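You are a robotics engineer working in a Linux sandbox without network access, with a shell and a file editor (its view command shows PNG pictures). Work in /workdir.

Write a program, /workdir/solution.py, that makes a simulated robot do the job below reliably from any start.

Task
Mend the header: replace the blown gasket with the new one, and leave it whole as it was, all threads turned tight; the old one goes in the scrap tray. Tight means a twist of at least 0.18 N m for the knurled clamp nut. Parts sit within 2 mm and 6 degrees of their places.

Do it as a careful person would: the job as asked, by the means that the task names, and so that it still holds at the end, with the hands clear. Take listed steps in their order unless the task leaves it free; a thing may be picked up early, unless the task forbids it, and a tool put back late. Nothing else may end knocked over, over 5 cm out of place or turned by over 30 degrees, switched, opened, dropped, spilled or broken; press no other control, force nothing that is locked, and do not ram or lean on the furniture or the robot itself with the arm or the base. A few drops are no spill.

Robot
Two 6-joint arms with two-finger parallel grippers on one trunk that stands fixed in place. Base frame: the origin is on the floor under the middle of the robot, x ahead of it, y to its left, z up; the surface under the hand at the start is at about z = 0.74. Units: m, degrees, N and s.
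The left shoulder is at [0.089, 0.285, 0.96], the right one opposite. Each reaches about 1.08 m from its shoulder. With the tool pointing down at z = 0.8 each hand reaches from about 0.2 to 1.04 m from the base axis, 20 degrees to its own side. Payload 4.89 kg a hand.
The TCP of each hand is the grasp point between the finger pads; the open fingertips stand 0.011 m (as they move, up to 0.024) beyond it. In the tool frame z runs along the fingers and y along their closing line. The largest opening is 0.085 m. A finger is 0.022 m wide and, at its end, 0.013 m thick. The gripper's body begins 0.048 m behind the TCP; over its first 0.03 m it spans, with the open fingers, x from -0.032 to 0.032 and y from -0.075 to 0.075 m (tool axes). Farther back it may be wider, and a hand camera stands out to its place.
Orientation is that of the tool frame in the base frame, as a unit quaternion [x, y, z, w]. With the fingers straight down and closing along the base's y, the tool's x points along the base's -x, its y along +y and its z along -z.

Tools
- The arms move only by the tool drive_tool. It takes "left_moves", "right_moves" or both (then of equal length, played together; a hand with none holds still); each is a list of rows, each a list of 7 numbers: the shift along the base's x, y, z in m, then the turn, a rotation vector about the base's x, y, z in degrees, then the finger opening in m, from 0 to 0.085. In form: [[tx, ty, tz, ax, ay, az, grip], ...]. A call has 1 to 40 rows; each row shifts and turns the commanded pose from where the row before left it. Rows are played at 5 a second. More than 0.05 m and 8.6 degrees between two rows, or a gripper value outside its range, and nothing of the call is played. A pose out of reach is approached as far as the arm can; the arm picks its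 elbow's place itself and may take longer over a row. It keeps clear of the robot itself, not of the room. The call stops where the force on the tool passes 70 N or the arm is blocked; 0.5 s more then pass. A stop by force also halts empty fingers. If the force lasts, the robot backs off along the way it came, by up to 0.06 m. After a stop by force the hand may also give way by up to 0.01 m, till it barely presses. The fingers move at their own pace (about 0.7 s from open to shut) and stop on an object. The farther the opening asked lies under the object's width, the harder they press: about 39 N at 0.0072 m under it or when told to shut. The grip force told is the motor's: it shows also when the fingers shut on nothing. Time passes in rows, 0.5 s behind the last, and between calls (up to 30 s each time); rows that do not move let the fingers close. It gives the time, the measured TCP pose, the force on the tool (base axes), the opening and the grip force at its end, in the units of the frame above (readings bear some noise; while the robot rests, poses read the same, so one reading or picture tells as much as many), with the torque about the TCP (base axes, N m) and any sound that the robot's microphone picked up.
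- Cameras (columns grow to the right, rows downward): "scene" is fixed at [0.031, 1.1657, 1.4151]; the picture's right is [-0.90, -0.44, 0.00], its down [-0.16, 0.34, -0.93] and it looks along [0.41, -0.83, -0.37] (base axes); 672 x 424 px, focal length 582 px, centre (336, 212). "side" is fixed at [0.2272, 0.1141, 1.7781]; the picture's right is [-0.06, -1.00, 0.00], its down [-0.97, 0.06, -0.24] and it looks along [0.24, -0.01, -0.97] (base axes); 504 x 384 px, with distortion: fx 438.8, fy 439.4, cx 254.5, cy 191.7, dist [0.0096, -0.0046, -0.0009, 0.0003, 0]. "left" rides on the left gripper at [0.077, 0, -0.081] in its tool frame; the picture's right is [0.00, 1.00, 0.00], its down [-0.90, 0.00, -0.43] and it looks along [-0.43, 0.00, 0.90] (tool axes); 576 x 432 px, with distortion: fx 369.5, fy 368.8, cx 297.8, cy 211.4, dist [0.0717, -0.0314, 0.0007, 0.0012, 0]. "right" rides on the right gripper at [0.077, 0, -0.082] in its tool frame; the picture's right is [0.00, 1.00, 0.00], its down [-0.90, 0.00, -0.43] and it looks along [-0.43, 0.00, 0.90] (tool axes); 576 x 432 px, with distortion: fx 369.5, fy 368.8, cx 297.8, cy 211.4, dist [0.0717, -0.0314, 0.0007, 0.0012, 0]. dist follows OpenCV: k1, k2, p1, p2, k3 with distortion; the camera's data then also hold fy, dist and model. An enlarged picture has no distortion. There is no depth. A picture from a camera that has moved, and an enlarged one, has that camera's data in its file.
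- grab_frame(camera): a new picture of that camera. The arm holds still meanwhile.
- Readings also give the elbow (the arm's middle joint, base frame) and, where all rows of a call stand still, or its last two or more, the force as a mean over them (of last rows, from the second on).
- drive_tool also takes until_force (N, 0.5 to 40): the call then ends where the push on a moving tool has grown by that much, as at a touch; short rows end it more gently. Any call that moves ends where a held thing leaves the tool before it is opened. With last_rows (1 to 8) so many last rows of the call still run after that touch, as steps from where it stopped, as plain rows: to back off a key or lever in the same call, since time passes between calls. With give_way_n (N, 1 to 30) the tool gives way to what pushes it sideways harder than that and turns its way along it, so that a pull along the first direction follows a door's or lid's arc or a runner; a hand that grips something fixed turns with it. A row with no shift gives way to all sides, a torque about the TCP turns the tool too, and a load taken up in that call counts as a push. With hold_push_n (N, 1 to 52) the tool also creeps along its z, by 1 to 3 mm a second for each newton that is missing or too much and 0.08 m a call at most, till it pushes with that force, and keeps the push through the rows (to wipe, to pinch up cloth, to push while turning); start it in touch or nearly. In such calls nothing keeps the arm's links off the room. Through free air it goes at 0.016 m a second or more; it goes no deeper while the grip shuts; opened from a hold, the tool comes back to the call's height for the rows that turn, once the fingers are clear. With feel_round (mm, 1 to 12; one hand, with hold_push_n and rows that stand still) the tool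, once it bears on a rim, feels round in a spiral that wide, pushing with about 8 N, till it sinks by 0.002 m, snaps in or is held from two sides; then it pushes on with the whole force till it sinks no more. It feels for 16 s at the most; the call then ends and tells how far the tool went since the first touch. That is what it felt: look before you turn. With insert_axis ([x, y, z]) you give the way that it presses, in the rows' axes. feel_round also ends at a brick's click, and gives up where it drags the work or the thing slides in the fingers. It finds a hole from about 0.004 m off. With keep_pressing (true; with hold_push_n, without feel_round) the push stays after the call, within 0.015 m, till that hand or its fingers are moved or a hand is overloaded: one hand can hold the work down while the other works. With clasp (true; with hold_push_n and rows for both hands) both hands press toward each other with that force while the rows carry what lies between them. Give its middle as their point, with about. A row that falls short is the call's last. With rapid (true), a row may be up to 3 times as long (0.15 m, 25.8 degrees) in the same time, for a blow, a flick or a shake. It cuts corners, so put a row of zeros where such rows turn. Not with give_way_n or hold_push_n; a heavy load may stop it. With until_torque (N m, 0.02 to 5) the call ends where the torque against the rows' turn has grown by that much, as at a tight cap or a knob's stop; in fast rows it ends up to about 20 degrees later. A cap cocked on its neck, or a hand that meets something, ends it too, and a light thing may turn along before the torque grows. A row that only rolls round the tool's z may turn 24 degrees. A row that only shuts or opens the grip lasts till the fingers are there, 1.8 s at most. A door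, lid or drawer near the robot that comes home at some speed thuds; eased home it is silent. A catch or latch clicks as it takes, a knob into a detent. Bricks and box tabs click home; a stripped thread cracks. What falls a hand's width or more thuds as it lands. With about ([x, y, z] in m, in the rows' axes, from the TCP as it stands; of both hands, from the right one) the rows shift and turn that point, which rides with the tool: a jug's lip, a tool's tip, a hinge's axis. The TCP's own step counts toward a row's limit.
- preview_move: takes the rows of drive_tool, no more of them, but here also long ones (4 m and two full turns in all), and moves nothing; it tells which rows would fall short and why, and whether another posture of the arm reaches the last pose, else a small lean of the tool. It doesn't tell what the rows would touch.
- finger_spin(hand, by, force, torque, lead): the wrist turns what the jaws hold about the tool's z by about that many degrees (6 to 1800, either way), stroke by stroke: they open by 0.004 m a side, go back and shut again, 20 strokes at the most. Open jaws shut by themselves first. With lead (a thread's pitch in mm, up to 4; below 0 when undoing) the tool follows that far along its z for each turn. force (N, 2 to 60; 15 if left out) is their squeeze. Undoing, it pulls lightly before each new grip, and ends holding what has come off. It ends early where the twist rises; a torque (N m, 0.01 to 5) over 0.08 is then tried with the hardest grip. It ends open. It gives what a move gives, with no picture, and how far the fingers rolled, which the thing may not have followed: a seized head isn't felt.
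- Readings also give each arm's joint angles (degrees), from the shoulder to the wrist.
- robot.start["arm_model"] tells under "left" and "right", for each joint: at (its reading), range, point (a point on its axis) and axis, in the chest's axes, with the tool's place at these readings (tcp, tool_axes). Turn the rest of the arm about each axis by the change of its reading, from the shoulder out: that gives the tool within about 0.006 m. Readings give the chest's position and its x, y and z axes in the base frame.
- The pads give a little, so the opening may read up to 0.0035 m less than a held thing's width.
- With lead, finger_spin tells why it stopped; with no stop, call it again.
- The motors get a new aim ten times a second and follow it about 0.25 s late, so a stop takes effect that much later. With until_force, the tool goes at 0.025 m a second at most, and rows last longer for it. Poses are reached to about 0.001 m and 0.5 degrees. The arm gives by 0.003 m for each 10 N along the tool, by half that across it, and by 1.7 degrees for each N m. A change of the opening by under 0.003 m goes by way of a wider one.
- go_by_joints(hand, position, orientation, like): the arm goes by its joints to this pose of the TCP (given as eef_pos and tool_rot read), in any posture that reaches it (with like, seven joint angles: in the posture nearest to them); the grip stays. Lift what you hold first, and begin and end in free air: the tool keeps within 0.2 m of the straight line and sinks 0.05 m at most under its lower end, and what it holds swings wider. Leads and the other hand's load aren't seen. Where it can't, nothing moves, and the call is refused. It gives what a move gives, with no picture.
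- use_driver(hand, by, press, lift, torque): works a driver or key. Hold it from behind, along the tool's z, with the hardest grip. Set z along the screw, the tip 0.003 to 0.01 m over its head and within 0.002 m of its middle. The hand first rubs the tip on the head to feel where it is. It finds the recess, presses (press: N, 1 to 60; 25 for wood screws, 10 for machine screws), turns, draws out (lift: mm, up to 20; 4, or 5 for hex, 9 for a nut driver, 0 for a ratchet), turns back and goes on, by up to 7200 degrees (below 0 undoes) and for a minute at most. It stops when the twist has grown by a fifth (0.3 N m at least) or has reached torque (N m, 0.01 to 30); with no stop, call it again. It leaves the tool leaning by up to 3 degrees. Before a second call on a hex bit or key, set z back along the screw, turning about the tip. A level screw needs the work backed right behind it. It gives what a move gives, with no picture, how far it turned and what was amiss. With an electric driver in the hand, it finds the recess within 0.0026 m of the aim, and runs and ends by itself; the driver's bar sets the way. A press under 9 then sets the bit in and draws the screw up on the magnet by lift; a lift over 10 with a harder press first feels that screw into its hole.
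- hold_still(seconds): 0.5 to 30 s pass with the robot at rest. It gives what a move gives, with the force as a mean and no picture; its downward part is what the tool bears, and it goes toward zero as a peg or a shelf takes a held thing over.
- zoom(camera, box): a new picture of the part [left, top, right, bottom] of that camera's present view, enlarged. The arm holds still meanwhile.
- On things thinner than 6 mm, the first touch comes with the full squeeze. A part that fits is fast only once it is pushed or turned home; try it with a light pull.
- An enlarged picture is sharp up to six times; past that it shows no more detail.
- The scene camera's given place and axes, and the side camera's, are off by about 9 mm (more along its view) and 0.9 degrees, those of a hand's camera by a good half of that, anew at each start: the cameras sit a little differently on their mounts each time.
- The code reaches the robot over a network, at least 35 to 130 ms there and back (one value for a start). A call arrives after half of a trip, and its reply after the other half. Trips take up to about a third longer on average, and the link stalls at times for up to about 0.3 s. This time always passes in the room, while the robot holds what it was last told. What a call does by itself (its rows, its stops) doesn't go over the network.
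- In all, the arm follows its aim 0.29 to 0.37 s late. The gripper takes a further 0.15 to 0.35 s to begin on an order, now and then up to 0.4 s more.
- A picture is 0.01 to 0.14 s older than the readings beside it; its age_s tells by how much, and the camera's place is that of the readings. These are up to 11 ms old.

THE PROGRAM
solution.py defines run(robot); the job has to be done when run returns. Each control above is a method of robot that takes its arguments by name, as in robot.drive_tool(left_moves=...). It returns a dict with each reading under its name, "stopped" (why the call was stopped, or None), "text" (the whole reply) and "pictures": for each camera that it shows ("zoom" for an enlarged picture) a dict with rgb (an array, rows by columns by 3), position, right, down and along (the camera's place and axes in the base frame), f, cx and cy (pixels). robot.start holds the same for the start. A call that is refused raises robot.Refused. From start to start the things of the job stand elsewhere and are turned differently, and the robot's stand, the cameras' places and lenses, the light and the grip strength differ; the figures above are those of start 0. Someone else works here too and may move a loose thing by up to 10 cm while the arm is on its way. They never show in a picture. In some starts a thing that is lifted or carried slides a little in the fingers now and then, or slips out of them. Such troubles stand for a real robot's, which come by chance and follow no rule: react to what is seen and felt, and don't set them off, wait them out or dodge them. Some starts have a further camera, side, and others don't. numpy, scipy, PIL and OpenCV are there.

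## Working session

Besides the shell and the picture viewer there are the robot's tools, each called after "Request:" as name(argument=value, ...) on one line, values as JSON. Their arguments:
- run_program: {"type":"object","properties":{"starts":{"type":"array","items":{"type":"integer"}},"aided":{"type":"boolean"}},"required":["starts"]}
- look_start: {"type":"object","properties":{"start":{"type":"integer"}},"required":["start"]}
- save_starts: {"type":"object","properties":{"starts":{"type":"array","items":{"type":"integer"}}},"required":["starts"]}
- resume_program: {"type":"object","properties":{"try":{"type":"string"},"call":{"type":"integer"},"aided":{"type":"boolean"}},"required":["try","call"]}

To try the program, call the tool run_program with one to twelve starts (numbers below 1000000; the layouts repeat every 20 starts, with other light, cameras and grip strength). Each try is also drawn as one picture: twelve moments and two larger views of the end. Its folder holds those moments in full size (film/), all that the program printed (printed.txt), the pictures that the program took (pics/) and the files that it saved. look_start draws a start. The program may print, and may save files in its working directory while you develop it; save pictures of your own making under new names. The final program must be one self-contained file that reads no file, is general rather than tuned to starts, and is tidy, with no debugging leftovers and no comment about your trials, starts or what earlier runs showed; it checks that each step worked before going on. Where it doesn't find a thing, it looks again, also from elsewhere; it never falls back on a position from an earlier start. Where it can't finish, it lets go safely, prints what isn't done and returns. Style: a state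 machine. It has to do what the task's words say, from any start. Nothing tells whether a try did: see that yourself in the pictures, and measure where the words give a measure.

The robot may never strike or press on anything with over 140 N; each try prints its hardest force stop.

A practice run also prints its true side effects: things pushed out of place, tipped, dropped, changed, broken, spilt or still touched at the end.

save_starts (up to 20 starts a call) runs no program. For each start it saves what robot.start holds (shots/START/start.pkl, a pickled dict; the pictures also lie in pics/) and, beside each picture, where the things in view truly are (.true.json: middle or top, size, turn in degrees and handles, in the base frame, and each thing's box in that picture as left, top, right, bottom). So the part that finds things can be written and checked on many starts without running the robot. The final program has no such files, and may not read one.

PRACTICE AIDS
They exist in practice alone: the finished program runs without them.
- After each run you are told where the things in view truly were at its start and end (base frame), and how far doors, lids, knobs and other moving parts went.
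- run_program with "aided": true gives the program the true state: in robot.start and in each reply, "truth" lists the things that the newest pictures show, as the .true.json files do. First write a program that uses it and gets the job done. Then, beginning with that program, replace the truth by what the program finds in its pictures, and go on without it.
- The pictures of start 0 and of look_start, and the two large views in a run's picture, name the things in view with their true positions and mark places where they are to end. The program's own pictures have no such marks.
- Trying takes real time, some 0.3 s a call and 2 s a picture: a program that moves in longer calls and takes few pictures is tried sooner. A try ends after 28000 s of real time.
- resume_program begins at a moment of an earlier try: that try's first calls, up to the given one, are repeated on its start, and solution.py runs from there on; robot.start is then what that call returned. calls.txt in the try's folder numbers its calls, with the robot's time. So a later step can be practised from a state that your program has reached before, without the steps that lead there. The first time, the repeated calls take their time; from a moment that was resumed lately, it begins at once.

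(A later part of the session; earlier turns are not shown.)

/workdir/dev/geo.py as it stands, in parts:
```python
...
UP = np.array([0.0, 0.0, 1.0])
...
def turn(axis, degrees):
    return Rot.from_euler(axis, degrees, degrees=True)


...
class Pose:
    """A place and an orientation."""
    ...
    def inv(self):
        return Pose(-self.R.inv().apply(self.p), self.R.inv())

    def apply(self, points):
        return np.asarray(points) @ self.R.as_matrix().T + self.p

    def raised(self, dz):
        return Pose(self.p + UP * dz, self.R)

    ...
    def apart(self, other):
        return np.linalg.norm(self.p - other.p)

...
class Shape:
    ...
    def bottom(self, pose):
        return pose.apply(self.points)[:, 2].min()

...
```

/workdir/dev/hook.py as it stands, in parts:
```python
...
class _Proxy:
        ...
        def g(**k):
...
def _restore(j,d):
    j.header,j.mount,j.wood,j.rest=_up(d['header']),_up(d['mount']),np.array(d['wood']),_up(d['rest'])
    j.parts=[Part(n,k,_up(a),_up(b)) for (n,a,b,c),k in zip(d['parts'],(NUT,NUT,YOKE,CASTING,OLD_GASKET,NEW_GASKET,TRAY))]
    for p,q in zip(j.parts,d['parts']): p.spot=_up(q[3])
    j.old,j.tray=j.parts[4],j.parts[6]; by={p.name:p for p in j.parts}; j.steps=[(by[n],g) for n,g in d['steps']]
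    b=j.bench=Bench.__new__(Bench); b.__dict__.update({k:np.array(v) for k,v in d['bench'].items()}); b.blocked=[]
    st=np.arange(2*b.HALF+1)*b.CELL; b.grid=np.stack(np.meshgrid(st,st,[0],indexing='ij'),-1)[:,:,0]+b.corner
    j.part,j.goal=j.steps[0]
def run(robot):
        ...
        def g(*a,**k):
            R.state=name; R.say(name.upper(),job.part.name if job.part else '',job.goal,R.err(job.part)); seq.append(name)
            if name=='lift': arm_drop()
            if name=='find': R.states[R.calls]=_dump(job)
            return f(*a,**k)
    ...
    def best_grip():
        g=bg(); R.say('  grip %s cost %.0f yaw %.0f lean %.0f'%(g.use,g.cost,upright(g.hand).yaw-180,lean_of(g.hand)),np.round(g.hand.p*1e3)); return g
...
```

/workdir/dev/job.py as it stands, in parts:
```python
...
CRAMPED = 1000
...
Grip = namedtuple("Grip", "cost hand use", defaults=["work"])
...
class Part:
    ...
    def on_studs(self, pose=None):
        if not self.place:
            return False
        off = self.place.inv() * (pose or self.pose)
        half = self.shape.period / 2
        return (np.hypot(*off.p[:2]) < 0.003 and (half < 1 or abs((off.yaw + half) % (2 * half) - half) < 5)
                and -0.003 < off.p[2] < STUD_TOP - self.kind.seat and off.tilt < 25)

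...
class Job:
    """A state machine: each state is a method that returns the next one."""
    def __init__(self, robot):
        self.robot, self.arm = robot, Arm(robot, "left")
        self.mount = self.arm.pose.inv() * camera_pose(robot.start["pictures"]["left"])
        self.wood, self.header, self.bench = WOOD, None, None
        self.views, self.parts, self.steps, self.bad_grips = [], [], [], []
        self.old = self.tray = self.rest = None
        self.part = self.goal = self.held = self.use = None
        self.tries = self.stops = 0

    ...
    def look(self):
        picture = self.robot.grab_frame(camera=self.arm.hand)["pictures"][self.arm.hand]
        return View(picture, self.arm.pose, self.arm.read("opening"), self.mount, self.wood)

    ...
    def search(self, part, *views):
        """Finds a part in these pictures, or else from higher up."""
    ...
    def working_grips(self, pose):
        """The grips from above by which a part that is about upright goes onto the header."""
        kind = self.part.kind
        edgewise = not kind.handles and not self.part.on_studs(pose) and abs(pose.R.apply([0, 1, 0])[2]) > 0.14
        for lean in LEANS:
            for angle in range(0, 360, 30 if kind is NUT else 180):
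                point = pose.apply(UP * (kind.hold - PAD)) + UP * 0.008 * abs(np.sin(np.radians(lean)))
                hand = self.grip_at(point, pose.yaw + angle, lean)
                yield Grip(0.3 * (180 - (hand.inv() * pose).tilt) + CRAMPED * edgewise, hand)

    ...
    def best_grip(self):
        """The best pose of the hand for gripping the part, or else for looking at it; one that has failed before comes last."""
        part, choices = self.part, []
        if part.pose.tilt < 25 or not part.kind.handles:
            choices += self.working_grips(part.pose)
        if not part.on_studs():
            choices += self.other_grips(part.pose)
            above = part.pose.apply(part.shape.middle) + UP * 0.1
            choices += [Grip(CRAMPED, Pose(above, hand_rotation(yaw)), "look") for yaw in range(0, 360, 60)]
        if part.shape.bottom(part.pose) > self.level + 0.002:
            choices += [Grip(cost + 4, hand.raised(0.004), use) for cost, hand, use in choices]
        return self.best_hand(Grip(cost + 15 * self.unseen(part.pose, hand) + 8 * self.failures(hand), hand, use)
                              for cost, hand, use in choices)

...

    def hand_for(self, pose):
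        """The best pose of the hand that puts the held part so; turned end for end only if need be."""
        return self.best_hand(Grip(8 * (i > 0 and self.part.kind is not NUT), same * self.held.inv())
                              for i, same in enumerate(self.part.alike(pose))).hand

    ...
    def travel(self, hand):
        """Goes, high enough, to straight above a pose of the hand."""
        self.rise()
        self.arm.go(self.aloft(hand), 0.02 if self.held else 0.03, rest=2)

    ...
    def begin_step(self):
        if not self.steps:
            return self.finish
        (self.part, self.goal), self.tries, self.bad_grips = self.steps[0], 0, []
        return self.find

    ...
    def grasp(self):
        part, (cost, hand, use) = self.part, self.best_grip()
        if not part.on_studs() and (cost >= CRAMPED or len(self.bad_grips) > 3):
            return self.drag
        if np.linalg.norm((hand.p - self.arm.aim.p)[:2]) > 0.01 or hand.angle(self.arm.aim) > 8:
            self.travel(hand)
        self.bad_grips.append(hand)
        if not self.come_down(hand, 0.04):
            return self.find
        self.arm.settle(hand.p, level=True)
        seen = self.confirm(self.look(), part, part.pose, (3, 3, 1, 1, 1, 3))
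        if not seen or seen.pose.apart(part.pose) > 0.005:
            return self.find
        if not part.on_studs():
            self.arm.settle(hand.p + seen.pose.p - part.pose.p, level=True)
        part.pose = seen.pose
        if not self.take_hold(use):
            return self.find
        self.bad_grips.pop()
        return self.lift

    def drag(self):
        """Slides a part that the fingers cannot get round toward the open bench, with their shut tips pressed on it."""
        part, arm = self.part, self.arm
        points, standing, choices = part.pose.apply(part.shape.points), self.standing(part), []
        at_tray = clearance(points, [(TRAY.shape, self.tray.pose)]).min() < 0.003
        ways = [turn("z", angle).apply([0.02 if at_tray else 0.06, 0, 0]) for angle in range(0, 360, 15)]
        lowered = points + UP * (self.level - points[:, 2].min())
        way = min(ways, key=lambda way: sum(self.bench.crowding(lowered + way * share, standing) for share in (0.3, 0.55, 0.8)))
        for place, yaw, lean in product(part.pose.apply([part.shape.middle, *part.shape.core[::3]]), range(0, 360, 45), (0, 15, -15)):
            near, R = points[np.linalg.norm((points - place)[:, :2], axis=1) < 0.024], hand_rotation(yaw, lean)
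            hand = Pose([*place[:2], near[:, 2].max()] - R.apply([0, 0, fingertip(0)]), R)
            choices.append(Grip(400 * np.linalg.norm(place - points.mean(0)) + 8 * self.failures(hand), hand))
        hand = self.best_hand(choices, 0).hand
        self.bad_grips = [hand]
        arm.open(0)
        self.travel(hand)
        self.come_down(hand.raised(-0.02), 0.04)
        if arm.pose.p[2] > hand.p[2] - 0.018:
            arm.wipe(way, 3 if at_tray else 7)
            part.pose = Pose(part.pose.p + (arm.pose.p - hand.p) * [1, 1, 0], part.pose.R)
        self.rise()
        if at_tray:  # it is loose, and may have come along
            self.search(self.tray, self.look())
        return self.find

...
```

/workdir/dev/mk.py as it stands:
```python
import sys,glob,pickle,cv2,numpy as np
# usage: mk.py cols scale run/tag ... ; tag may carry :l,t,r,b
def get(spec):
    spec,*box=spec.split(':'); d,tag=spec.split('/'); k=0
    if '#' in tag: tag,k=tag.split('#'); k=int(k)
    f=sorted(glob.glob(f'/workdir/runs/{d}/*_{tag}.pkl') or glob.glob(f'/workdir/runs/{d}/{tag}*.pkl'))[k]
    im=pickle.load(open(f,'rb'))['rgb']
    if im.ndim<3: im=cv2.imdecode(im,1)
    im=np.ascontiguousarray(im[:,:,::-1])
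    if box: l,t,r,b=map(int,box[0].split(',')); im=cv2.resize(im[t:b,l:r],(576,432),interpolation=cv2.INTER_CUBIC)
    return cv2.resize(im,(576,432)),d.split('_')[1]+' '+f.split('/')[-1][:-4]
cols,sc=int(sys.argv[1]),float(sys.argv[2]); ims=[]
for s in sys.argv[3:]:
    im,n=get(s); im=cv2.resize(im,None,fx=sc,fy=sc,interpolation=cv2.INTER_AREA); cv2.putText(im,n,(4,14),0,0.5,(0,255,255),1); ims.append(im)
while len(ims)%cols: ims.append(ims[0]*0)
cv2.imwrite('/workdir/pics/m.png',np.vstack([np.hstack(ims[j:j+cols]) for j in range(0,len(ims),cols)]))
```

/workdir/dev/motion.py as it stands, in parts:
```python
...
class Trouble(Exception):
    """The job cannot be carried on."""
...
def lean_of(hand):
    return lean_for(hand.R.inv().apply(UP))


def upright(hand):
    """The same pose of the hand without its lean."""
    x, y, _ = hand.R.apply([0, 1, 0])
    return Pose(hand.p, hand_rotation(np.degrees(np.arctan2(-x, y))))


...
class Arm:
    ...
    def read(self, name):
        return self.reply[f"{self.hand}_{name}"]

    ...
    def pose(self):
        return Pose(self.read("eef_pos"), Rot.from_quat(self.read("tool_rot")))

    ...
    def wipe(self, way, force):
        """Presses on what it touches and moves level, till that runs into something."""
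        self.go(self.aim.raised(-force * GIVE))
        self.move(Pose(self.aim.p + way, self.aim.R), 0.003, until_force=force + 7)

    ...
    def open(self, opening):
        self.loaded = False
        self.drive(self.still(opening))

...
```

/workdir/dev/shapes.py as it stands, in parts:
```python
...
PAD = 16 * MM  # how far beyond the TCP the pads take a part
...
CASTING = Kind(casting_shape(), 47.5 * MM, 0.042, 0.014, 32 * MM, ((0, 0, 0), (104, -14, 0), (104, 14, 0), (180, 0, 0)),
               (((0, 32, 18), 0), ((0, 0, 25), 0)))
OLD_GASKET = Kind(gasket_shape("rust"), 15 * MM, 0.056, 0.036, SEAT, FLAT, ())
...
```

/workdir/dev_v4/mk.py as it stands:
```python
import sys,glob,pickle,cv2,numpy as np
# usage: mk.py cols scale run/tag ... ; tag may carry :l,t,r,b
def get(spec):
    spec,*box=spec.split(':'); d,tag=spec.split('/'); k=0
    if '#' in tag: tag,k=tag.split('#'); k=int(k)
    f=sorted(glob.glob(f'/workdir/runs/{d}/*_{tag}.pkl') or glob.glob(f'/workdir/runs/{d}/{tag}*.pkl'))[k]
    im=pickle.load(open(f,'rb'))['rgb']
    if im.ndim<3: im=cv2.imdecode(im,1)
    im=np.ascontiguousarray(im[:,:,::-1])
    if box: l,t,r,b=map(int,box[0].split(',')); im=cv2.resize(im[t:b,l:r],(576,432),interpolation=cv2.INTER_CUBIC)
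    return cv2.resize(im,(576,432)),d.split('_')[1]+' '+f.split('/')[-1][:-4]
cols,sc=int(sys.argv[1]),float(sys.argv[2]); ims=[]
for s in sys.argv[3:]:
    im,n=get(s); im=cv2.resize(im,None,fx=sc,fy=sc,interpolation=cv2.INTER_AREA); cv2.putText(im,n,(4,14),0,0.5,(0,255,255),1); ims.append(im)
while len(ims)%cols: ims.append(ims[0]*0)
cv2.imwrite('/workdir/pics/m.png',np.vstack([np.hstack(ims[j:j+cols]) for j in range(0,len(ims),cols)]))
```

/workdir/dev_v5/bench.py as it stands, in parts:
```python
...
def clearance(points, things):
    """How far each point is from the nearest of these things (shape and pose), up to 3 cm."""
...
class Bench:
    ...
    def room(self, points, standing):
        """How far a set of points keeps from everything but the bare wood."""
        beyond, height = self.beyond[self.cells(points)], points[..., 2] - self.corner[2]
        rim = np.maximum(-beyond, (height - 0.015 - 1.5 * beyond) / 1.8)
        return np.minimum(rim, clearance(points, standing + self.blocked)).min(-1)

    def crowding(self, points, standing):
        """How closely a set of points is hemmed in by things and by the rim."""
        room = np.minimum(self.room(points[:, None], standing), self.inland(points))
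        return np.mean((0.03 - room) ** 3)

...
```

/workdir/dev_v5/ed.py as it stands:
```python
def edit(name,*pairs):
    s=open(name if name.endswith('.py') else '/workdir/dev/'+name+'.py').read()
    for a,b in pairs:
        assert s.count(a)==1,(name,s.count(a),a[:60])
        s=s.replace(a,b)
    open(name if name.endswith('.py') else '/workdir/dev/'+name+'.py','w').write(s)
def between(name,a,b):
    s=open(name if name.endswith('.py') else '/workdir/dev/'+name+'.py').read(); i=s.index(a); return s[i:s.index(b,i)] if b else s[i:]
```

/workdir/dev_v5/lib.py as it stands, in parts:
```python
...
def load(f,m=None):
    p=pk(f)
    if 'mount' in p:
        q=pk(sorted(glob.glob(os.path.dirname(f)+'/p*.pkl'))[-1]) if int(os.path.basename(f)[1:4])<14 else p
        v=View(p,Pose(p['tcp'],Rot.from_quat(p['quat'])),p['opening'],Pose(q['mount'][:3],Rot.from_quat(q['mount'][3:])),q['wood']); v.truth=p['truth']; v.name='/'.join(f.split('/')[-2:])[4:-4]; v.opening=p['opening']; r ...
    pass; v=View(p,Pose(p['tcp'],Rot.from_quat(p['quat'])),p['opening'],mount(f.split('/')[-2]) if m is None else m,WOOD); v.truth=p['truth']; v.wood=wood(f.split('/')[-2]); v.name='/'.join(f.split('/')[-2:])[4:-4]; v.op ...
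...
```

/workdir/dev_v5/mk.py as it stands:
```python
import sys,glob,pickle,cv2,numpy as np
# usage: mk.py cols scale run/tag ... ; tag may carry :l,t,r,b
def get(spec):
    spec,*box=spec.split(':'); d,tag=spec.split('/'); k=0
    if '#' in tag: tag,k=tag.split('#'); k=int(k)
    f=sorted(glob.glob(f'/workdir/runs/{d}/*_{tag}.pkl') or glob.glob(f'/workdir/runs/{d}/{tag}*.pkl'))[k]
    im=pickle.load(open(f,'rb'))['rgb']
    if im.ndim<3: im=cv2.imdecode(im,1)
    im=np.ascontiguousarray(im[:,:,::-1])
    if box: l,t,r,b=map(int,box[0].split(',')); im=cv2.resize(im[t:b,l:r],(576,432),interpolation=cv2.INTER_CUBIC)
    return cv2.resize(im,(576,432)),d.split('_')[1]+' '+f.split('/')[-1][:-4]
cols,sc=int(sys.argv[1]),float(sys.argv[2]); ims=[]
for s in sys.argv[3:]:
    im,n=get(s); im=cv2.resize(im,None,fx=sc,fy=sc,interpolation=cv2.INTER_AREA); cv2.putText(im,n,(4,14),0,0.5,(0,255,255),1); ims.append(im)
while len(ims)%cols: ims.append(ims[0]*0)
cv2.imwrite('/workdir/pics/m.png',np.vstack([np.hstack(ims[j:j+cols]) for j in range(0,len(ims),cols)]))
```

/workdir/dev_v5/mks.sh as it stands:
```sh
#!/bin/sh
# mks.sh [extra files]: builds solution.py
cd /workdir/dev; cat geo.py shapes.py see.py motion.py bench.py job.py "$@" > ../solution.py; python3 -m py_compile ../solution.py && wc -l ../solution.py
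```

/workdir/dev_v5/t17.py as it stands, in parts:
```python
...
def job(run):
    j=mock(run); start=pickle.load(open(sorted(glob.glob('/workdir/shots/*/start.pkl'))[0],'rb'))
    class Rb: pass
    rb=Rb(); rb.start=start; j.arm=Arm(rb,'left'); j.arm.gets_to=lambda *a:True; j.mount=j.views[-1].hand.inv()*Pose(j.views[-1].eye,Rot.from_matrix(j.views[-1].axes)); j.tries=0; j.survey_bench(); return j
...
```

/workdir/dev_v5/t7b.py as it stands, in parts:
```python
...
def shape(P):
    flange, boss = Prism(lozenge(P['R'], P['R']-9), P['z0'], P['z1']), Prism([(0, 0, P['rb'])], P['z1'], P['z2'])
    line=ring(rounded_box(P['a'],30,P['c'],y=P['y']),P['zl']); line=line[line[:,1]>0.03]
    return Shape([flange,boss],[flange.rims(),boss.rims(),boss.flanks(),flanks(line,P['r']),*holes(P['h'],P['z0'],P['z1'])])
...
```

```bash
cd /workdir/runs; awk '/DROP/{f=1} f' 040_start78/trace.txt | grep -v "fit \|pic \|preview" | cut -c1-140 | head -36; echo; awk '/DROP/{f=1} f' 040_start82/trace.txt | grep -v "fit \|pic \|preview" | cut -c1-140 | head -60
```

```text
336 #190   DROP casting [0.357 0.18  0.888]
336 #190 RECOVER casting the bench at [427.8 174.7 843. ] yaw -89.8 tilt 0.2 err [-29.2  55.8 103.4] 87.2 tilt 180
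372 #197   askew None
372 #197   search casting at [485.7  91.4 771.7] yaw -177.4 tilt 179.7 err [-1.6  1.3 -0.9] -0.4 tilt 180
384 #203   search first nut at [286.9 106.  739.8] yaw -104.6 tilt 0.1 err [-0.1 -0.  -0.2] 0.4 tilt 0
384 #203   search second nut at [317.  256.1 740.8] yaw -134.7 tilt 0.0 err [ 0.  -0.9  0.8] 0.3 tilt 0
384 #203   search yoke at [433.7 -86.7 739.9] yaw -134.4 tilt 0.7 err [-0.5 -0.6 -0.1] 0.6 tilt 0
384 #203   search new gasket at [439.9  24.  759.2] yaw -100.8 tilt 0.9 err [-0.2  0.   1.2] 0.2 tilt 0
384 #203   search scrap tray at [317.3   1.6 740.4] yaw -82.5 tilt 0.4 err [1.3 0.6 0.4] 0.5 tilt None
384 #203 FIND casting the bench at [485.7  91.4 771.7] yaw -177.4 tilt 179.7 err [-1.6  1.3 -0.9] -0.4 tilt 180
384 #207   grip look cost 1000 yaw 0 lean 0 [485. 105. 859.]
411 #209   search casting at [487.5  90.6 772. ] yaw -176.4 tilt 178.4 err [-0.4  0.1 -1.3] 0.6 tilt 180
411 #209 GRASP casting the bench at [487.5  90.6 772. ] yaw -176.4 tilt 178.4 err [-0.4  0.1 -1.3] 0.6 tilt 180
411 #212   grip look cost 1000 yaw 0 lean 0 [487. 104. 859.]
411 #212 DRAG casting the bench at [487.5  90.6 772. ] yaw -176.4 tilt 178.4 err [-0.4  0.1 -1.3] 0.6 tilt 180
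436 #217   stop [0.4871, 0.1039, 0.7967] [0.4, -0.2, 1.0] [-0.02, 0.0, 0.02] the force on the tool changed by as much as was asked; the c
439 #219   stop [0.4897, 0.1124, 0.7965] [-0.2, 0.2, 2.8] [-0.03, 0.05, -0.01] the force on the tool changed by as much as was asked; the c
441 #220 FIND casting the bench at [490.6  99.  772. ] yaw -176.4 tilt 178.4 err [ 2.7  8.5 -1.3] 0.6 tilt 180
441 #226   grip look cost 1000 yaw 0 lean 0 [490. 112. 859.]
444 #228   search casting at [487.6  89.8 771.7] yaw -176.7 tilt 179.5 err [ 0.1 -0.3 -0.9] 0.3 tilt 180
444 #228 GRASP casting the bench at [487.6  89.8 771.7] yaw -176.7 tilt 179.5 err [ 0.1 -0.3 -0.9] 0.3 tilt 180
444 #231   grip look cost 1000 yaw 0 lean 0 [487. 104. 859.]
444 #231 DRAG casting the bench at [487.6  89.8 771.7] yaw -176.7 tilt 179.5 err [ 0.1 -0.3 -0.9] 0.3 tilt 180
469 #238   stop [0.486, 0.1046, 0.7968] [0.0, 0.5, -0.4] [-0.01, 0.01, 0.0] the force on the tool changed by as much as was asked; the c
476 #241 FIND casting the bench at [504.3 148.5 771.7] yaw -176.7 tilt 179.5 err [16.8 58.4 -0.9] 1.3 tilt 180
476 #246   grip look cost 1000 yaw -60 lean 0 [504. 162. 859.]
479 #248   search casting at [486.9  89.2 771.7] yaw -177.7 tilt 179.7 err [-0.2 -0.8 -0.7] 0.3 tilt 180
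479 #248 FIND casting the bench at [486.9  89.2 771.7] yaw -177.7 tilt 179.7 err [-0.2 -0.8 -0.7] 0.3 tilt 180
479 #253   grip look cost 1000 yaw -60 lean 0 [486. 103. 859.]
498 #255   search casting at [487.3  89.7 771.8] yaw -178.0 tilt 179.3 err [ 0.3 -0.1 -0.4] 0.0 tilt 180
498 #255 GRASP casting the bench at [487.3  89.7 771.8] yaw -178.0 tilt 179.3 err [ 0.3 -0.1 -0.4] 0.0 tilt 180
498 #260   grip look cost 1000 yaw -60 lean 0 [487. 104. 859.]
498 #260 DRAG casting the bench at [487.3  89.7 771.8] yaw -178.0 tilt 179.3 err [ 0.3 -0.1 -0.4] 0.0 tilt 180
509 #265   stop [0.4858, 0.1024, 0.7967] [0.2, -0.7, 0.6] [-0.02, -0.02, 0.03] the force on the tool changed by as much as was asked; the c
516 #268 FIND casting the bench at [501.9 148.7 771.8] yaw -178.0 tilt 179.3 err [15.  59.8 -0.4] 0.0 tilt 180
516 #272   grip look cost 1000 yaw 0 lean 0 [501. 163. 859.]

336 #156   DROP yoke [ 0.536 -0.004  0.838]
336 #156 RECOVER yoke the bench at [537.3  -6.6 841.1] yaw -135.2 tilt 0.5 err [ 11.2  46.5 102.1] -2.2 tilt 81
357 #164   askew 0.55
357 #164   search yoke at [501.4 -55.1 752.3] yaw -132.7 tilt 81.0 err [-12.4 -13.6  -1.1] 0.3 tilt 81
372 #170   search first nut at [387.4 193.7 738.7] yaw -104.9 tilt 0.2 err [ 0.4 -0.3 -1.3] 0.1 tilt 0
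372 #170   search second nut at [ 547.2 -175.9  738.9] yaw -150.2 tilt 0.1 err [ 0.2  0.  -1.1] -0.2 tilt 0
372 #170   search new gasket at [584.6 -88.4 758.8] yaw -88.3 tilt 0.6 err [-0.4  0.6  0.8] 0.7 tilt 0
372 #170   search scrap tray at [428.6 -30.  739.3] yaw -94.5 tilt 0.3 err [ 1.6  1.  -0.7] 0.5 tilt None
372 #170 FIND yoke the bench at [501.4 -55.1 752.3] yaw -132.7 tilt 81.0 err [-12.4 -13.6  -1.1] 0.3 tilt 81
372 #172   grip turn cost 37 yaw -223 lean -18 [533. -36. 770.]
418 #179   askew 0.73
418 #179   search yoke at [513.8 -41.2 753.1] yaw -132.3 tilt 82.3 err [ 0.1  0.3 -0.6] 0.7 tilt 81
418 #179 FIND yoke the bench at [513.8 -41.2 753.1] yaw -132.3 tilt 82.3 err [ 0.1  0.3 -0.6] 0.7 tilt 81
418 #181   grip turn cost 37 yaw -222 lean -18 [545. -23. 773.]
427 #183   search yoke at [514.  -40.8 752.1] yaw -132.5 tilt 82.1 err [ 0.2  0.6 -1.6] 0.5 tilt 81
427 #183 GRASP yoke the bench at [514.  -40.8 752.1] yaw -132.5 tilt 82.1 err [ 0.2  0.6 -1.6] 0.5 tilt 81
427 #185   grip turn cost 37 yaw -222 lean -18 [545. -22. 772.]
437 #191 LIFT yoke the bench at [513.6 -40.6 752.1] yaw -132.4 tilt 82.1 err [-0.1  0.8 -1.6] -0.4 tilt 81
442 #193   DROP yoke [ 0.544 -0.021  0.86 ]
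442 #193 RECOVER yoke the bench at [513.6 -40.6 752.1] yaw -132.4 tilt 82.1 err [-22.1 -40.2  -2.6] 84.6 tilt 180
446 #197   search yoke at [547.7 -11.6 772.6] yaw 142.5 tilt 179.8 err [-0.2  0.5 -1.4] -0.5 tilt 180
463 #203   search first nut at [387.5 193.8 738.9] yaw -104.9 tilt 0.2 err [ 0.5 -0.2 -1.1] 0.1 tilt 0
463 #203   search second nut at [ 547.4 -175.6  739.3] yaw -150.2 tilt 0.2 err [ 0.4  0.3 -0.7] -0.2 tilt 0
463 #203   search new gasket at [616.2 -84.1 737.6] yaw -75.1 tilt 0.1 err [ 4.2 -0.1 -8.4] -0.1 tilt 15
463 #203   search scrap tray at [428.8 -30.1 739.2] yaw -94.5 tilt 0.3 err [ 1.8  0.9 -0.8] 0.5 tilt None
463 #203 FIND yoke the bench at [547.7 -11.6 772.6] yaw 142.5 tilt 179.8 err [-0.2  0.5 -1.4] -0.5 tilt 180
463 #207   grip turn cost 74 yaw -307 lean -25 [516.   4. 781.]
491 #209   search yoke at [548.3 -12.  772.6] yaw 142.6 tilt 179.4 err [ 0.4  0.1 -1.4] -0.4 tilt 180
491 #209 GRASP yoke the bench at [548.3 -12.  772.6] yaw 142.6 tilt 179.4 err [ 0.4  0.1 -1.4] -0.4 tilt 180
491 #213   grip turn cost 74 yaw -307 lean -25 [516.   4. 782.]
500 #218 LIFT yoke the bench at [548.  -12.1 772.6] yaw 142.4 tilt 179.4 err [ 0.1  0.1 -1.4] 0.4 tilt 180
503 #219   stop [0.5167, 0.0043, 0.8339] [-0.3, 0.2, 0.4] [0.0, 0.07, 0.01] the held thing left the tool; the commanded pose is now the 
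503 #219 RECOVER yoke the bench at [548.  -12.1 772.6] yaw 142.4 tilt 179.4 err [  4.1 -10.9  -1.4] 7.4 tilt 180
507 #223   search yoke at [544.7  -0.8 772.6] yaw 135.0 tilt 179.4 err [ 0.8  0.3 -1.4] -0.0 tilt 180
521 #229   search first nut at [387.1 193.9 738.7] yaw -104.7 tilt 0.3 err [ 0.  -0.1 -1.3] 0.3 tilt 0
521 #229   search second nut at [ 546.5 -175.9  739.5] yaw -150.2 tilt 0.4 err [-0.5  0.1 -0.5] -0.2 tilt 0
521 #229   search new gasket at [614.7 -83.9 741.4] yaw -76.4 tilt 0.3 err [ 2.7  0.1 -4.6] -1.4 tilt 15
521 #229   search scrap tray at [428.4 -30.5 738.9] yaw -94.5 tilt 0.1 err [ 1.4  0.5 -1.1] 0.5 tilt None
521 #229 FIND yoke the bench at [544.7  -0.8 772.6] yaw 135.0 tilt 179.4 err [ 0.8  0.3 -1.4] -0.0 tilt 180
521 #232   grip turn cost 74 yaw -315 lean -25 [515.  19. 782.]
549 #234   search yoke at [545.   -0.8 772.6] yaw 134.9 tilt 179.2 err [ 1.1  0.4 -1.4] -0.1 tilt 180
549 #234 GRASP yoke the bench at [545.   -0.8 772.6] yaw 134.9 tilt 179.2 err [ 1.1  0.4 -1.4] -0.1 tilt 180
549 #237   grip turn cost 73 yaw -315 lean -25 [516.  19. 782.]
558 #243 LIFT yoke the bench at [544.9  -0.7 772.7] yaw 134.9 tilt 179.3 err [ 1.1  0.4 -1.3] -0.1 tilt 180
564 #246   hold True [ -2.6 -35.4  12.7] at [546.3   1.3 877.3] yaw 134.2 tilt 179.8 err [ 1.3  1.2 -1.7] -0.8 tilt 180
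564 #246 SET_RIGHT yoke the bench at [546.3   1.3 877.3] yaw 134.2 tilt 179.8 err [ 1.3  1.2 -1.7] -0.8 tilt 180
597 #253   stop [0.3487, 0.0915, 0.7614] [-0.2, 1.1, -0.4] [-0.11, -0.04, 0.01] the force on the tool changed by as much as was asked; the c
604 #257 FIND yoke the bench at [339.3 126.9 752.8] yaw -59.7 tilt 94.7 err [3.9 2.5 0.4] 0.3 tilt 83
604 #263   grip shift cost 88 yaw -150 lean 0 [362.  99. 768.]
608 #265   search yoke at [335.4 124.2 748.1] yaw -59.8 tilt 83.7 err [-0.  -0.3 -1. ] 0.2 tilt 83
608 #265 GRASP yoke the bench at [335.4 124.2 748.1] yaw -59.8 tilt 83.7 err [-0.  -0.3 -1. ] 0.2 tilt 83
608 #266   grip turn cost 35 yaw -150 lean -25 [364. 100. 765.]
625 #273 LIFT yoke the bench at [335.3 124.3 748.3] yaw -59.4 tilt 84.1 err [-0.1  0.9 -1. ] -0.4 tilt 85
632 #276   hold True [ -4.9 -35.4  22.4] at [335.3 123.7 869.2] yaw -60.0 tilt 85.5 err [-1.1  0.2 -1.4] -1.0 tilt 85
632 #276 PUT_ON yoke the bench at [335.3 123.7 869.2] yaw -60.0 tilt 85.5 err [-1.1  0.2 -1.4] -1.0 tilt 85
637 #279   hold True [ -4.9 -35.5  22.9] at [527.3 125.2 873.2] yaw -90.0 tilt 0.5 err [ 1.2  0.2 -1.8] -0.0 tilt 1
641 #285   hold True [ -4.7 -35.3  22.8] at [527.  124.6 833.3] yaw -90.1 tilt 0.6 err [ 1.   0.8 -1.7] -0.1 tilt 1
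644 #287   stop [0.5106, 0.0898, 0.8403] [2.7, 2.6, -3.9] [-0.07, 0.04, 0.03] the force on the tool changed by as much as was asked; the c
645 #289   hold True [ -4.7 -35.4  22.8] at [528.1 124.9 824. ] yaw -90.0 tilt 0.4 err [ 2.1  0.  -1. ] -0.0 tilt 1
645 #289   thread_on True
```

```bash
cd /workdir/dev; cat lg.py; python3 lg.py 040_start78 434 442 "header casting" | cut -c1-200; python3 lg.py 040_start78 467 477 "header casting" | cut -c1-200; python3 mk.py 3 0.8 040_start78/p031 040_start78/p036 040_start78/p037 2>&1 | tail -1; ls ../runs/040_start78 | sed -n 30,44p | tr '\n' ' '
```

```text
import json,sys
from lib import *
L=json.load(open(f'../runs/{sys.argv[1]}/log.json'))
for l in L:
    if float(sys.argv[2])<=l['t']<=float(sys.argv[3]):
        P=Pose(l['pos'],Rot.from_quat(l['quat'])); print(l['n'],l['t'],l['state'],np.round(P.p*1e3,1),'yaw %.0f lean %.0f'%((upright(P).yaw)%360-180,lean_of(P)),l['F'],'op %.1f gf %.0f'%(l['op']*1e3,l['gf']),(l['stopped'] or '').split('): ')[-1][:40],l['sound'] or '',*[t[1:] for t in l['truth'] if len(sys.argv)>4 and sys.argv[4] in t[0]])
216 434.5 drag [485.9 103.1 814.5] yaw 0 lean -0 [-0.4, 0.5, -0.1] op 0.1 gf 34   [[0.486, 0.119, 0.756], -177.0, 180]
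217 436.4 drag [487.1 103.9 796.7] yaw 0 lean -0 [0.4, -0.2, 1.0] op 0.1 gf 33 the force on the tool changed by as much  [[0.486, 0.119, 0.756], -177.0, 180]
218 437.3 drag [487.  103.9 796.6] yaw 0 lean -0 [-1.4, 1.7, 6.7] op 0.1 gf 32   [[0.486, 0.119, 0.756], -177.0, 180]
219 439.0 drag [489.7 112.4 796.5] yaw 0 lean 0 [-0.2, 0.2, 2.8] op 0.1 gf 34 the force on the tool changed by as much  [[0.486, 0.121, 0.755], -177.0, 176]
220 440.9 drag [489.5 111.6 889.4] yaw 0 lean 0 [0.0, 0.5, 0.1] op 0.1 gf 34   [[0.486, 0.119, 0.756], -177.0, 180]
237 467.1 drag [487.  106.6 815.6] yaw -45 lean -0 [0.3, -0.4, -0.2] op 0.0 gf 31   [[0.486, 0.119, 0.756], -177.0, 180]
238 469.1 drag [486.  104.6 796.8] yaw -45 lean -0 [0.0, 0.5, -0.4] op 0.0 gf 31 the force on the tool changed by as much  [[0.486, 0.119, 0.756], -177.0, 180]
239 470.0 drag [486.2 104.6 796.8] yaw -45 lean -0 [-0.3, 0.5, 4.8] op 0.0 gf 32   [[0.486, 0.119, 0.756], -177.0, 180]
240 474.7 drag [503.6 162.2 793.4] yaw -45 lean -0 [-0.3, -0.1, 0.8] op 0.0 gf 31   [[0.486, 0.119, 0.756], -178.0, 180]
241 476.5 drag [500.5 162.1 889.2] yaw -45 lean -0 [-0.1, -0.8, -0.9] op 0.0 gf 31   [[0.486, 0.119, 0.756], -178.0, 180]
p026_grasp_casting.pkl p027_lift_casting.pkl p028_lift_casting.pkl p029_recover_casting.pkl p030_recover_casting.pkl p031_recover_casting.pkl p032_recover_casting.pkl p033_recover_casting.pkl p034_find_casting.pkl p035_find_casting.pkl p036_find_casting.pkl p037_find_casting.pkl p038_find_casting.pkl p039_find_casting.pkl p040_find_casting.pkl 
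```

View /workdir/pics/m.png

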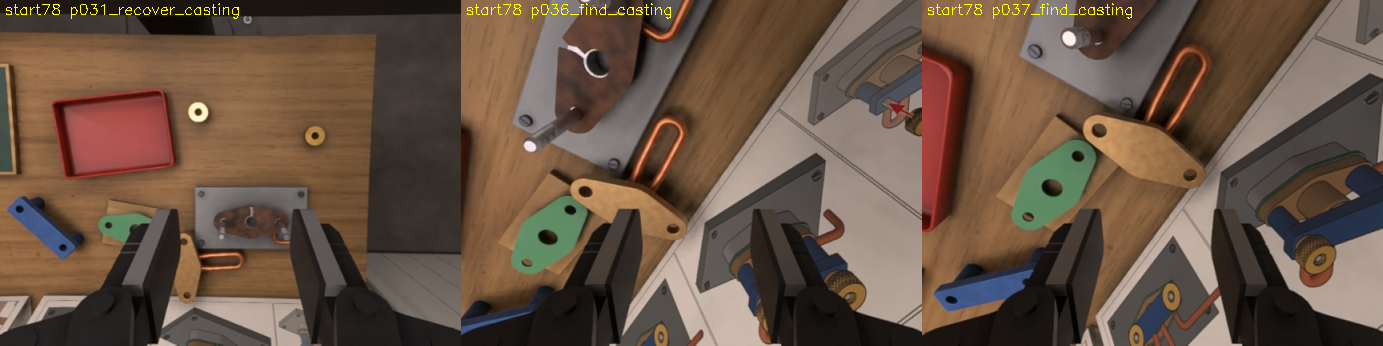

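```bash
cd /workdir/dev; python3 - <<'EOF'
from lib import *
L=json.load(open('../runs/040_start81/log.json'))
for l in L:
    P=Pose(l['pos'],Rot.from_quat(l['quat']))
    if (P.tilt<140 and P.p[1]<-0.05) : print(l['n'],l['t'],l['state'],np.round(P.p*1e3),'tilt %.0f'%P.tilt,'back',np.round(P.apply([0,0,-.25])*1e3),l['F'],(l['stopped'] or '')[-30:])
EOF
grep -c . ../runs/040_start81/trace.txt; for f in $(ls ../runs/040_start81/p*.pkl); do python3 - "$f" <<'EOF' &
import sys,pickle
p=pickle.load(open(sys.argv[1],'rb'))
for t in p['truth'] or []:
    if t['name']=='whistle leaflet': print(sys.argv[1][-28:],t.get('centre'))
EOF
wait; done | uniq -f1 | head
```

```text
752
start81/p001_findheader_.pkl [0.631, -0.435, 0.873]
rt81/p022_grasp_firstnut.pkl [0.634, -0.438, 0.873]
art81/p023_lift_firstnut.pkl [0.635, -0.44, 0.873]
```

```bash
cd /workdir/runs; awk '/DROP/{f=1} f' 040_start81/trace.txt | grep -v "fit \|preview" | cut -c1-150 | head -42
```

```text
160 #66   DROP first nut [ 0.427 -0.035  0.89 ]
160 #66 RECOVER first nut the bench at [428.3  40.5 863. ] yaw -90.0 tilt 0.7 err [  1.3 -69.4  48. ] 0.0 tilt 0
164 #70   pic p014_recover_firstnut
172 #73   pic p015_recover_firstnut
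172 #73   askew None
178 #75   pic p016_recover_firstnut
186 #78   pic p017_recover_firstnut
186 #78   askew None
186 #78   search first nut at [ 529.  -247.7  752.9] yaw -122.7 tilt 90.0 err [ 0.3  1.7 -0.1] 0.3 tilt 90
192 #80   pic p018_recover_firstnut
194 #82   pic p019_recover_firstnut
196 #84   pic p020_recover_firstnut
196 #84   search new gasket at [ 471.2 -119.9  758.9] yaw -85.5 tilt 1.3 err [0.1 0.1 0.9] 0.5 tilt 0
196 #84   search scrap tray at [303.3 -19.7 740.8] yaw -75.9 tilt 0.4 err [1.2 1.3 0.8] 0.1 tilt None
196 #84 FIND first nut the bench at [ 529.  -247.7  752.9] yaw -122.7 tilt 90.0 err [ 0.3  1.7 -0.1] 0.3 tilt 90
196 #86   grip turn cost 103 yaw -33 lean -18 [ 516. -239.  768.]
204 #88   pic p021_find_firstnut
204 #88   search first nut at [ 525.3 -237.4  752.9] yaw -21.1 tilt 89.7 err [ 0.4  0.2 -0.1] -0.1 tilt 90
204 #88 GRASP first nut the bench at [ 525.3 -237.4  752.9] yaw -21.1 tilt 89.7 err [ 0.4  0.2 -0.1] -0.1 tilt 90
204 #90   grip shift cost 144 yaw -21 lean -25 [ 516. -242.  767.]
232 #94   pic p022_grasp_firstnut
235 #96 LIFT first nut the bench at [ 526.2 -237.6  752.8] yaw -19.8 tilt 89.6 err [ 1.4 -0.1 -0.2] 0.2 tilt 90
242 #99   pic p023_lift_firstnut
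242 #99   hold True [ 7.9  0.5 26.4] at [ 520.9 -244.   863.2] yaw 79.8 tilt 33.0 err [ 2.9 -0.8 -7.1] -0.2 tilt 90
242 #99 SET_RIGHT first nut the bench at [ 520.9 -244.   863.2] yaw 79.8 tilt 33.0 err [ 2.9 -0.8 -7.1] -0.2 tilt 90
273 #104   DROP first nut [ 0.444 -0.107  0.892]
273 #104 RECOVER first nut the bench at [ 520.9 -244.   863.2] yaw 79.8 tilt 33.0 err [ 74.9  76.2 116.9] -0.2 tilt 90
276 #108   pic p024_recover_firstnut
303 #112   pic p025_recover_firstnut
303 #112   askew None
308 #114   pic p026_recover_firstnut
319 #117   pic p027_recover_firstnut
319 #117   askew None
326 #119   pic p028_recover_firstnut
326 #119   search first nut at [ 457.8 -319.8  752.9] yaw 103.8 tilt 90.0 err [ 0.   0.3 -0.1] -0.2 tilt 90
350 #121   pic p029_recover_firstnut
352 #123   pic p030_recover_firstnut
354 #125   pic p031_recover_firstnut
354 #125   search new gasket at [ 471.4 -132.5  758. ] yaw -88.5 tilt 0.4 err [-0.6  0.5 -0. ] 0.5 tilt 0
354 #125   search scrap tray at [303.2 -19.6 740.7] yaw -76.0 tilt 0.2 err [1.2 1.5 0.7] -0.0 tilt None
354 #125 FIND first nut the bench at [ 457.8 -319.8  752.9] yaw 103.8 tilt 90.0 err [ 0.   0.3 -0.1] -0.2 tilt 90
354 #131   grip turn cost 69 yaw -76 lean -11 [ 449. -319.  769.]
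```

```bash
cd /workdir/dev; python3 - <<'EOF'
from ed import *
edit('job',
("""        kind = self.part.kind
        edgewise = not kind.handles and not self.part.on_studs(pose) and abs(pose.R.apply([0, 1, 0])[2]) > 0.14
""","""        kind = self.part.kind
"""),
(".tilt) + CRAMPED * edgewise, hand)",".tilt), hand)"),
("""        if part.shape.bottom(part.pose) > self.level + 0.002:
            choices += [Grip(cost + 4, hand.raised(0.004), use) for cost, hand, use in choices]
""","""        choices += [Grip(cost + 4, hand.raised(0.004), use) for cost, hand, use in choices]
"""),
("""        if not part.on_studs() and (cost >= CRAMPED or len(self.bad_grips) > 3):
            return self.drag
""","""        if not part.on_studs() and (cost >= CRAMPED or len(self.bad_grips) > 3):
            if part.kind.handles:
                return self.drag
            if use == "look" or len(self.bad_grips) > 7:
                raise Trouble(f"the fingers get no hold of the {part.name}")
"""),
("""        points, standing, choices = part.pose.apply(part.shape.points), self.standing(part), []
""","""        points, choices = part.pose.apply(part.shape.points), []
"""),
("""        ways = [turn("z", angle).apply([0.02 if at_tray else 0.06, 0, 0]) for angle in range(0, 360, 15)]
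        lowered = points + UP * (self.level - points[:, 2].min())
        way = min(ways, key=lambda way: sum(self.bench.crowding(lowered + way * share, standing) for share in (0.3, 0.55, 0.8)))
""","""        way = self.way_out(points)
        self.drags.append((part.pose, way))
"""),
("            arm.wipe(way, 3 if at_tray else 7)\n","            arm.wipe(way * (0.02 if at_tray else 0.06), 3 if at_tray else 7)\n"),
("""    def hand_for(self, pose):
""","""    def way_out(self, points):
        \"\"\"The direction in which to slide the part: not yet tried from here, not blocked, and toward the most room.\"\"\"
        points, standing = points + UP * (self.level - points[:, 2].min()), self.standing(self.part)

        def drawbacks(way):
            tried = any(pose.apart(self.part.pose) < 0.008 and way @ other > 0.8 for pose, other in self.drags)
            here, there = (clearance(points + way * step, standing).min() for step in (0, 0.012))
            return tried, there < min(0, here) - 0.002, sum(self.bench.crowding(points + way * step, standing) for step in (0.02, 0.035, 0.05))

        return min((turn("z", angle).apply([1, 0, 0]) for angle in range(0, 360, 15)), key=drawbacks)

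    def hand_for(self, pose):
"""),
("self.views, self.parts, self.steps, self.bad_grips = [], [], [], []","self.views, self.parts, self.steps, self.bad_grips, self.drags = [], [], [], [], []"),
("(self.part, self.goal), self.tries, self.bad_grips = self.steps[0], 0, []","(self.part, self.goal), self.tries, self.bad_grips, self.drags = self.steps[0], 0, [], []"),
)
edit('shapes',("(((0, 32, 18), 0), ((0, 0, 25), 0)))","(((0, 32, 18), 0), ((0, 0, 25), 0), ((26, 0, 4), 1), ((-26, 0, 4), 1)))"))
EOF
rm -f resume.py; python3 mkres.py 040_start78 203; ./mks.sh hook.py resume.py; cat mkres.py
```

```text
state at 203
['casting', 'the bench'] [('first nut', array([287., 106., 740.])), ('second nut', array([317., 256., 741.])), ('yoke', array([434., -87., 740.])), ('casting', array([486.,  91., 772.])), ('old gasket', array([427., 175., 770.])), ('new gasket', array([440.,  24., 759.])), ('scrap tray', array([317.,   2., 740.]))]
1790 ../solution.py
# mkres.py RUN CALL: writes resume.py with the job's state at the FIND at or before that call
from t17 import *
import re,base64,zlib
src=open('hook.py').read(); exec(src[src.index('def _pp'):src.index('def run(robot)')].replace('_json','json'))
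run,call=sys.argv[1],int(sys.argv[2]); f=f'../runs/{run}/states.json'
if os.path.exists(f):
    S=json.load(open(f)); k=max(int(k) for k in S['states'] if int(k)<=call); d=S['states'][str(k)]; d['bench']=S['bench']; print('state at',k)
else:
    j=job(run); j.wood=j.views[-1].wood; by={p.name:p for p in j.parts}
    for l in open(f'../runs/{run}/trace.txt'):
        if int(l.split()[1][1:])>call: break
        m=re.search(r'(FIND|search) ([a-z ]+?) (the \w+ )?at \[(.*?)\] yaw (\S+) tilt (\S+)',l)
        if not m: continue
        p=by[m[2]]; p.pose=Pose(np.array(m[4].split(),float)*MM,turn('z',float(m[5]))*turn('x',float(m[6])))
        if m[1]=='FIND':
            while (j.steps[0][0].name,j.steps[0][1])!=(m[2],m[3].strip()):
                q,g=j.steps.pop(0); q.spot=q.pose if g=='the bench' else None
    d=_dump(j); d['bench']=_bench(j)
d['arm_model']=pickle.load(open('../shots/0/start.pkl','rb'))['arm_model']
print(d['steps'][0],[(n,np.round(np.array(b[:3])*1e3)) for n,a,b,c in d['parts']])
t=[float(l.split()[1]) for l in open(f'../runs/{run}/calls.txt') if l.split()[0]==str(call)][0]
open('resume.py','a').write('RESUME[%r]='%t+'%r\n'%base64.b64encode(zlib.compress(json.dumps(d,default=lambda a:np.asarray(a).tolist()).encode())))
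```

Request:
resume_program(try="040_start78", call=203, aided=true)

```text
start 78: the program ran to its end; ended at 739 s after 85 calls; force stops 0; side effects: none; picture: runs/041_start78/film.png
truly, at the start (base frame, m): new gasket middle [0.44, 0.024, 0.759], turned -101.0 degrees; header casting middle [0.456, 0.175, 0.788], turned -90.0 degrees; clamp yoke middle [0.427, 0.175, 0.798], turned -90.0 degrees; knurled clamp nut middle [0.427, 0.21, 0.823], turned -90.0 degrees; knurled clamp nut middle [0.427, 0.14, 0.823], turned -90.0 degrees; blown gasket middle [0.427, 0.175, 0.771], turned -90.0 degrees; scrap tray top [0.316, 0.001, 0.744], turned -83.0 degrees; wet header leaflet middle [0.625, 0.103, 0.873], turned -92.0 degrees; gasket rest middle [0.44, 0.024, 0.749], turned -101.0 degrees; scrap tray middle [0.316, 0.001, 0.751], turned -83.0 degrees; whistle lever middle [0.333, -0.209, 0.764], turned -90.0 degrees; valve spring middle [0.263, -0.16, 0.759], turned -90.0 degrees
truly, at the end (base frame, m): new gasket middle [0.44, 0.024, 0.759], turned -101.0 degrees; header casting middle [0.318, 0.185, 0.758], turned -91.0 degrees; clamp yoke middle [0.434, -0.086, 0.757], turned -135.0 degrees; knurled clamp nut middle [0.317, 0.256, 0.748], turned 42.0 degrees; knurled clamp nut middle [0.286, 0.106, 0.748], turned 75.0 degrees; blown gasket middle [0.288, 0.186, 0.741], turned -91.0 degrees; scrap tray top [0.316, 0.001, 0.744], turned -83.0 degrees; scrap tray middle [0.316, 0.001, 0.751], turned -83.0 degrees; whistle bell middle [0.333, -0.435, 0.773], turned -90.0 degrees; whistle leaflet middle [0.631, -0.335, 0.873], turned -90.0 degrees; gasket rest middle [0.44, 0.024, 0.749], turned -101.0 degrees; spacer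 sleeve middle [0.333, -0.37, 0.771], turned -90.0 degrees; valve spring middle [0.263, -0.16, 0.759], turned -90.0 degrees; copper washer middle [0.263, -0.45, 0.759], turned -90.0 degrees; valve bonnet middle [0.263, -0.385, 0.768], turned -90.0 degrees; acorn nut middle [0.339, -0.313, 0.763], turned -90.0 degrees
Stopped: the old gasket is nowhere to be seen. Not done: old gasket to the tray, new gasket to the header, casting to the header, yoke to the header, first nut to the header, second nut to the header.
t 739 previews 20 {'find': 7, 'drop': 0, 'recover': 0, 'set_right': 0, 'drag': 0, 'back_off': 0}
```

```bash
cd /workdir/dev; cat > off.py <<'EOF'
from lib import *
src=open('hook.py').read(); exec(src[src.index('def _pp'):src.index('def run(robot)')].replace('_json','json'))
START=pickle.load(open('../shots/0/start.pkl','rb'))
def offline(run,call):
    S=json.load(open(f'../runs/{run}/states.json')); k=max(int(k) for k in S['states'] if int(k)<=call); d=S['states'][str(k)]; d['bench']=S['bench']
    class Rb: start=START
    j=Job(Rb()); _restore(j,d); j.arm.gets_to=lambda *a:True; return j
def show(j):
    t0=time.time(); g=j.best_grip(); return g,'%s cost %4.0f yaw %4.0f lean %3.0f at %s %.1fs'%(g.use,g.cost,(upright(g.hand).yaw)%360-180,lean_of(g.hand),(j.part.pose.inv().apply(g.hand.apply([0,0,PAD]))*1e3).round(),time.time()-t0)
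EOF
cat > t34.py <<'EOF'
from off import *
j=offline('040_start78',225); j.part.pose=Pose([.4875,.0906,.772],j.part.pose.R); print(j.part.name,j.part.pose.p,j.part.pose.tilt)
print(show(j)[1])
for i in range(4):
    w=j.way_out(j.part.pose.apply(j.part.shape.points)); j.drags.append((j.part.pose,w)); print(w)
EOF
python3 t34.py
```

```text
casting [0.49 0.09 0.77] 178.4207828976161
shift cost  122 yaw    4 lean   0 at [-26.  -0.   4.] 1.1s
[0.26 0.97 0.  ]
[ 0.26 -0.97  0.  ]
[-0.5  -0.87  0.  ]
[-0.97 -0.26  0.  ]
```

```bash
cd /workdir/dev; grep "FIND casting the bench" ../runs/040_start74/trace.txt | head -1 | cut -c1-60; cat > x4.py <<'EOF'
def EXPERIMENT(job,R):
    def go():
        state=job.find
        while job.steps[0][0].name=='casting': state=state()
        for part in (job.parts[3],job.parts[2],job.parts[0]):
            for k in range(2):
                job.part=part; job.bad_grips=[]; job.arm.grip=part.kind.wide; job.travel(job.best_grip().hand); job.search(part,job.look()); p0=part.pose
                job.drag(); want=part.pose.p-p0.p; job.arm.grip=part.kind.wide; job.travel(job.best_grip().hand); job.search(part,job.look())
                print(part.name,'hand moved',np.round(want*1e3),'part moved',np.round((part.pose.p-p0.p)*1e3),'tilt %.0f'%part.pose.tilt)
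        return None
    return go
EOF
C=$(grep "FIND casting the bench" ../runs/040_start74/trace.txt | head -1 | cut -d' ' -f2 | tr -d '#'); echo $C; rm -f resume.py; python3 mkres.py 040_start74 $C | head -1; ./mks.sh hook.py resume.py x4.py
```

```text
305 #170 FIND casting the bench at [476.9 125.  771.3] yaw -
170
state at 170
1801 ../solution.py
```

Request:
resume_program(try="040_start74", call=170, aided=true)

```text
start 74: the program ran to its end; ended at 1132 s after 450 calls; force stops 0; side effects: none; picture: runs/042_start74/film.png
truly, at the start (base frame, m): new gasket middle [0.505, -0.076, 0.759], turned -86.0 degrees; header casting middle [0.506, 0.125, 0.788], turned -90.0 degrees; clamp yoke middle [0.477, 0.125, 0.798], turned -90.0 degrees; knurled clamp nut middle [0.477, 0.16, 0.823], turned -90.0 degrees; knurled clamp nut middle [0.477, 0.09, 0.823], turned -90.0 degrees; blown gasket middle [0.477, 0.125, 0.771], turned -90.0 degrees; scrap tray top [0.348, 0.022, 0.744], turned -91.0 degrees; wet header leaflet middle [0.67, 0.054, 0.873], turned -91.0 degrees; gasket rest middle [0.505, -0.076, 0.749], turned -86.0 degrees; whistle lever middle [0.383, -0.259, 0.764], turned -90.0 degrees; whistle leaflet middle [0.681, -0.385, 0.873], turned -90.0 degrees; scrap tray middle [0.348, 0.022, 0.751], turned -91.0 degrees
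truly, at the end (base frame, m): new gasket middle [0.477, 0.124, 0.771], turned -90.0 degrees; header casting middle [0.506, 0.125, 0.788], turned -90.0 degrees; clamp yoke middle [0.477, 0.125, 0.798], turned -90.0 degrees; knurled clamp nut middle [0.477, 0.16, 0.823], turned 27.0 degrees; knurled clamp nut middle [0.477, 0.09, 0.823], turned 21.0 degrees; blown gasket middle [0.349, 0.015, 0.745], turned -93.0 degrees; scrap tray top [0.348, 0.015, 0.744], turned -92.0 degrees; scrap tray middle [0.348, 0.015, 0.751], turned -92.0 degrees; wet header leaflet middle [0.67, 0.054, 0.873], turned -91.0 degrees; gasket rest middle [0.505, -0.076, 0.749], turned -86.0 degrees; whistle bell middle [0.383, -0.485, 0.773], turned -90.0 degrees; spacer sleeve middle [0.383, -0.42, 0.771], turned -90.0 degrees; valve bonnet middle [0.313, -0.435, 0.768], turned -90.0 degrees; copper washer middle [0.313, -0.5, 0.759], turned -90.0 degrees; acorn nut middle [0.389, -0.363, 0.763], turned -90.0 degrees; whistle leaflet middle [0.681, -0.385, 0.873], turned -90.0 degrees
The header is mended.
t 1132 previews 123 {'find': 21, 'drop': 0, 'recover': 1, 'set_right': 3, 'drag': 0, 'back_off': 0}
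```

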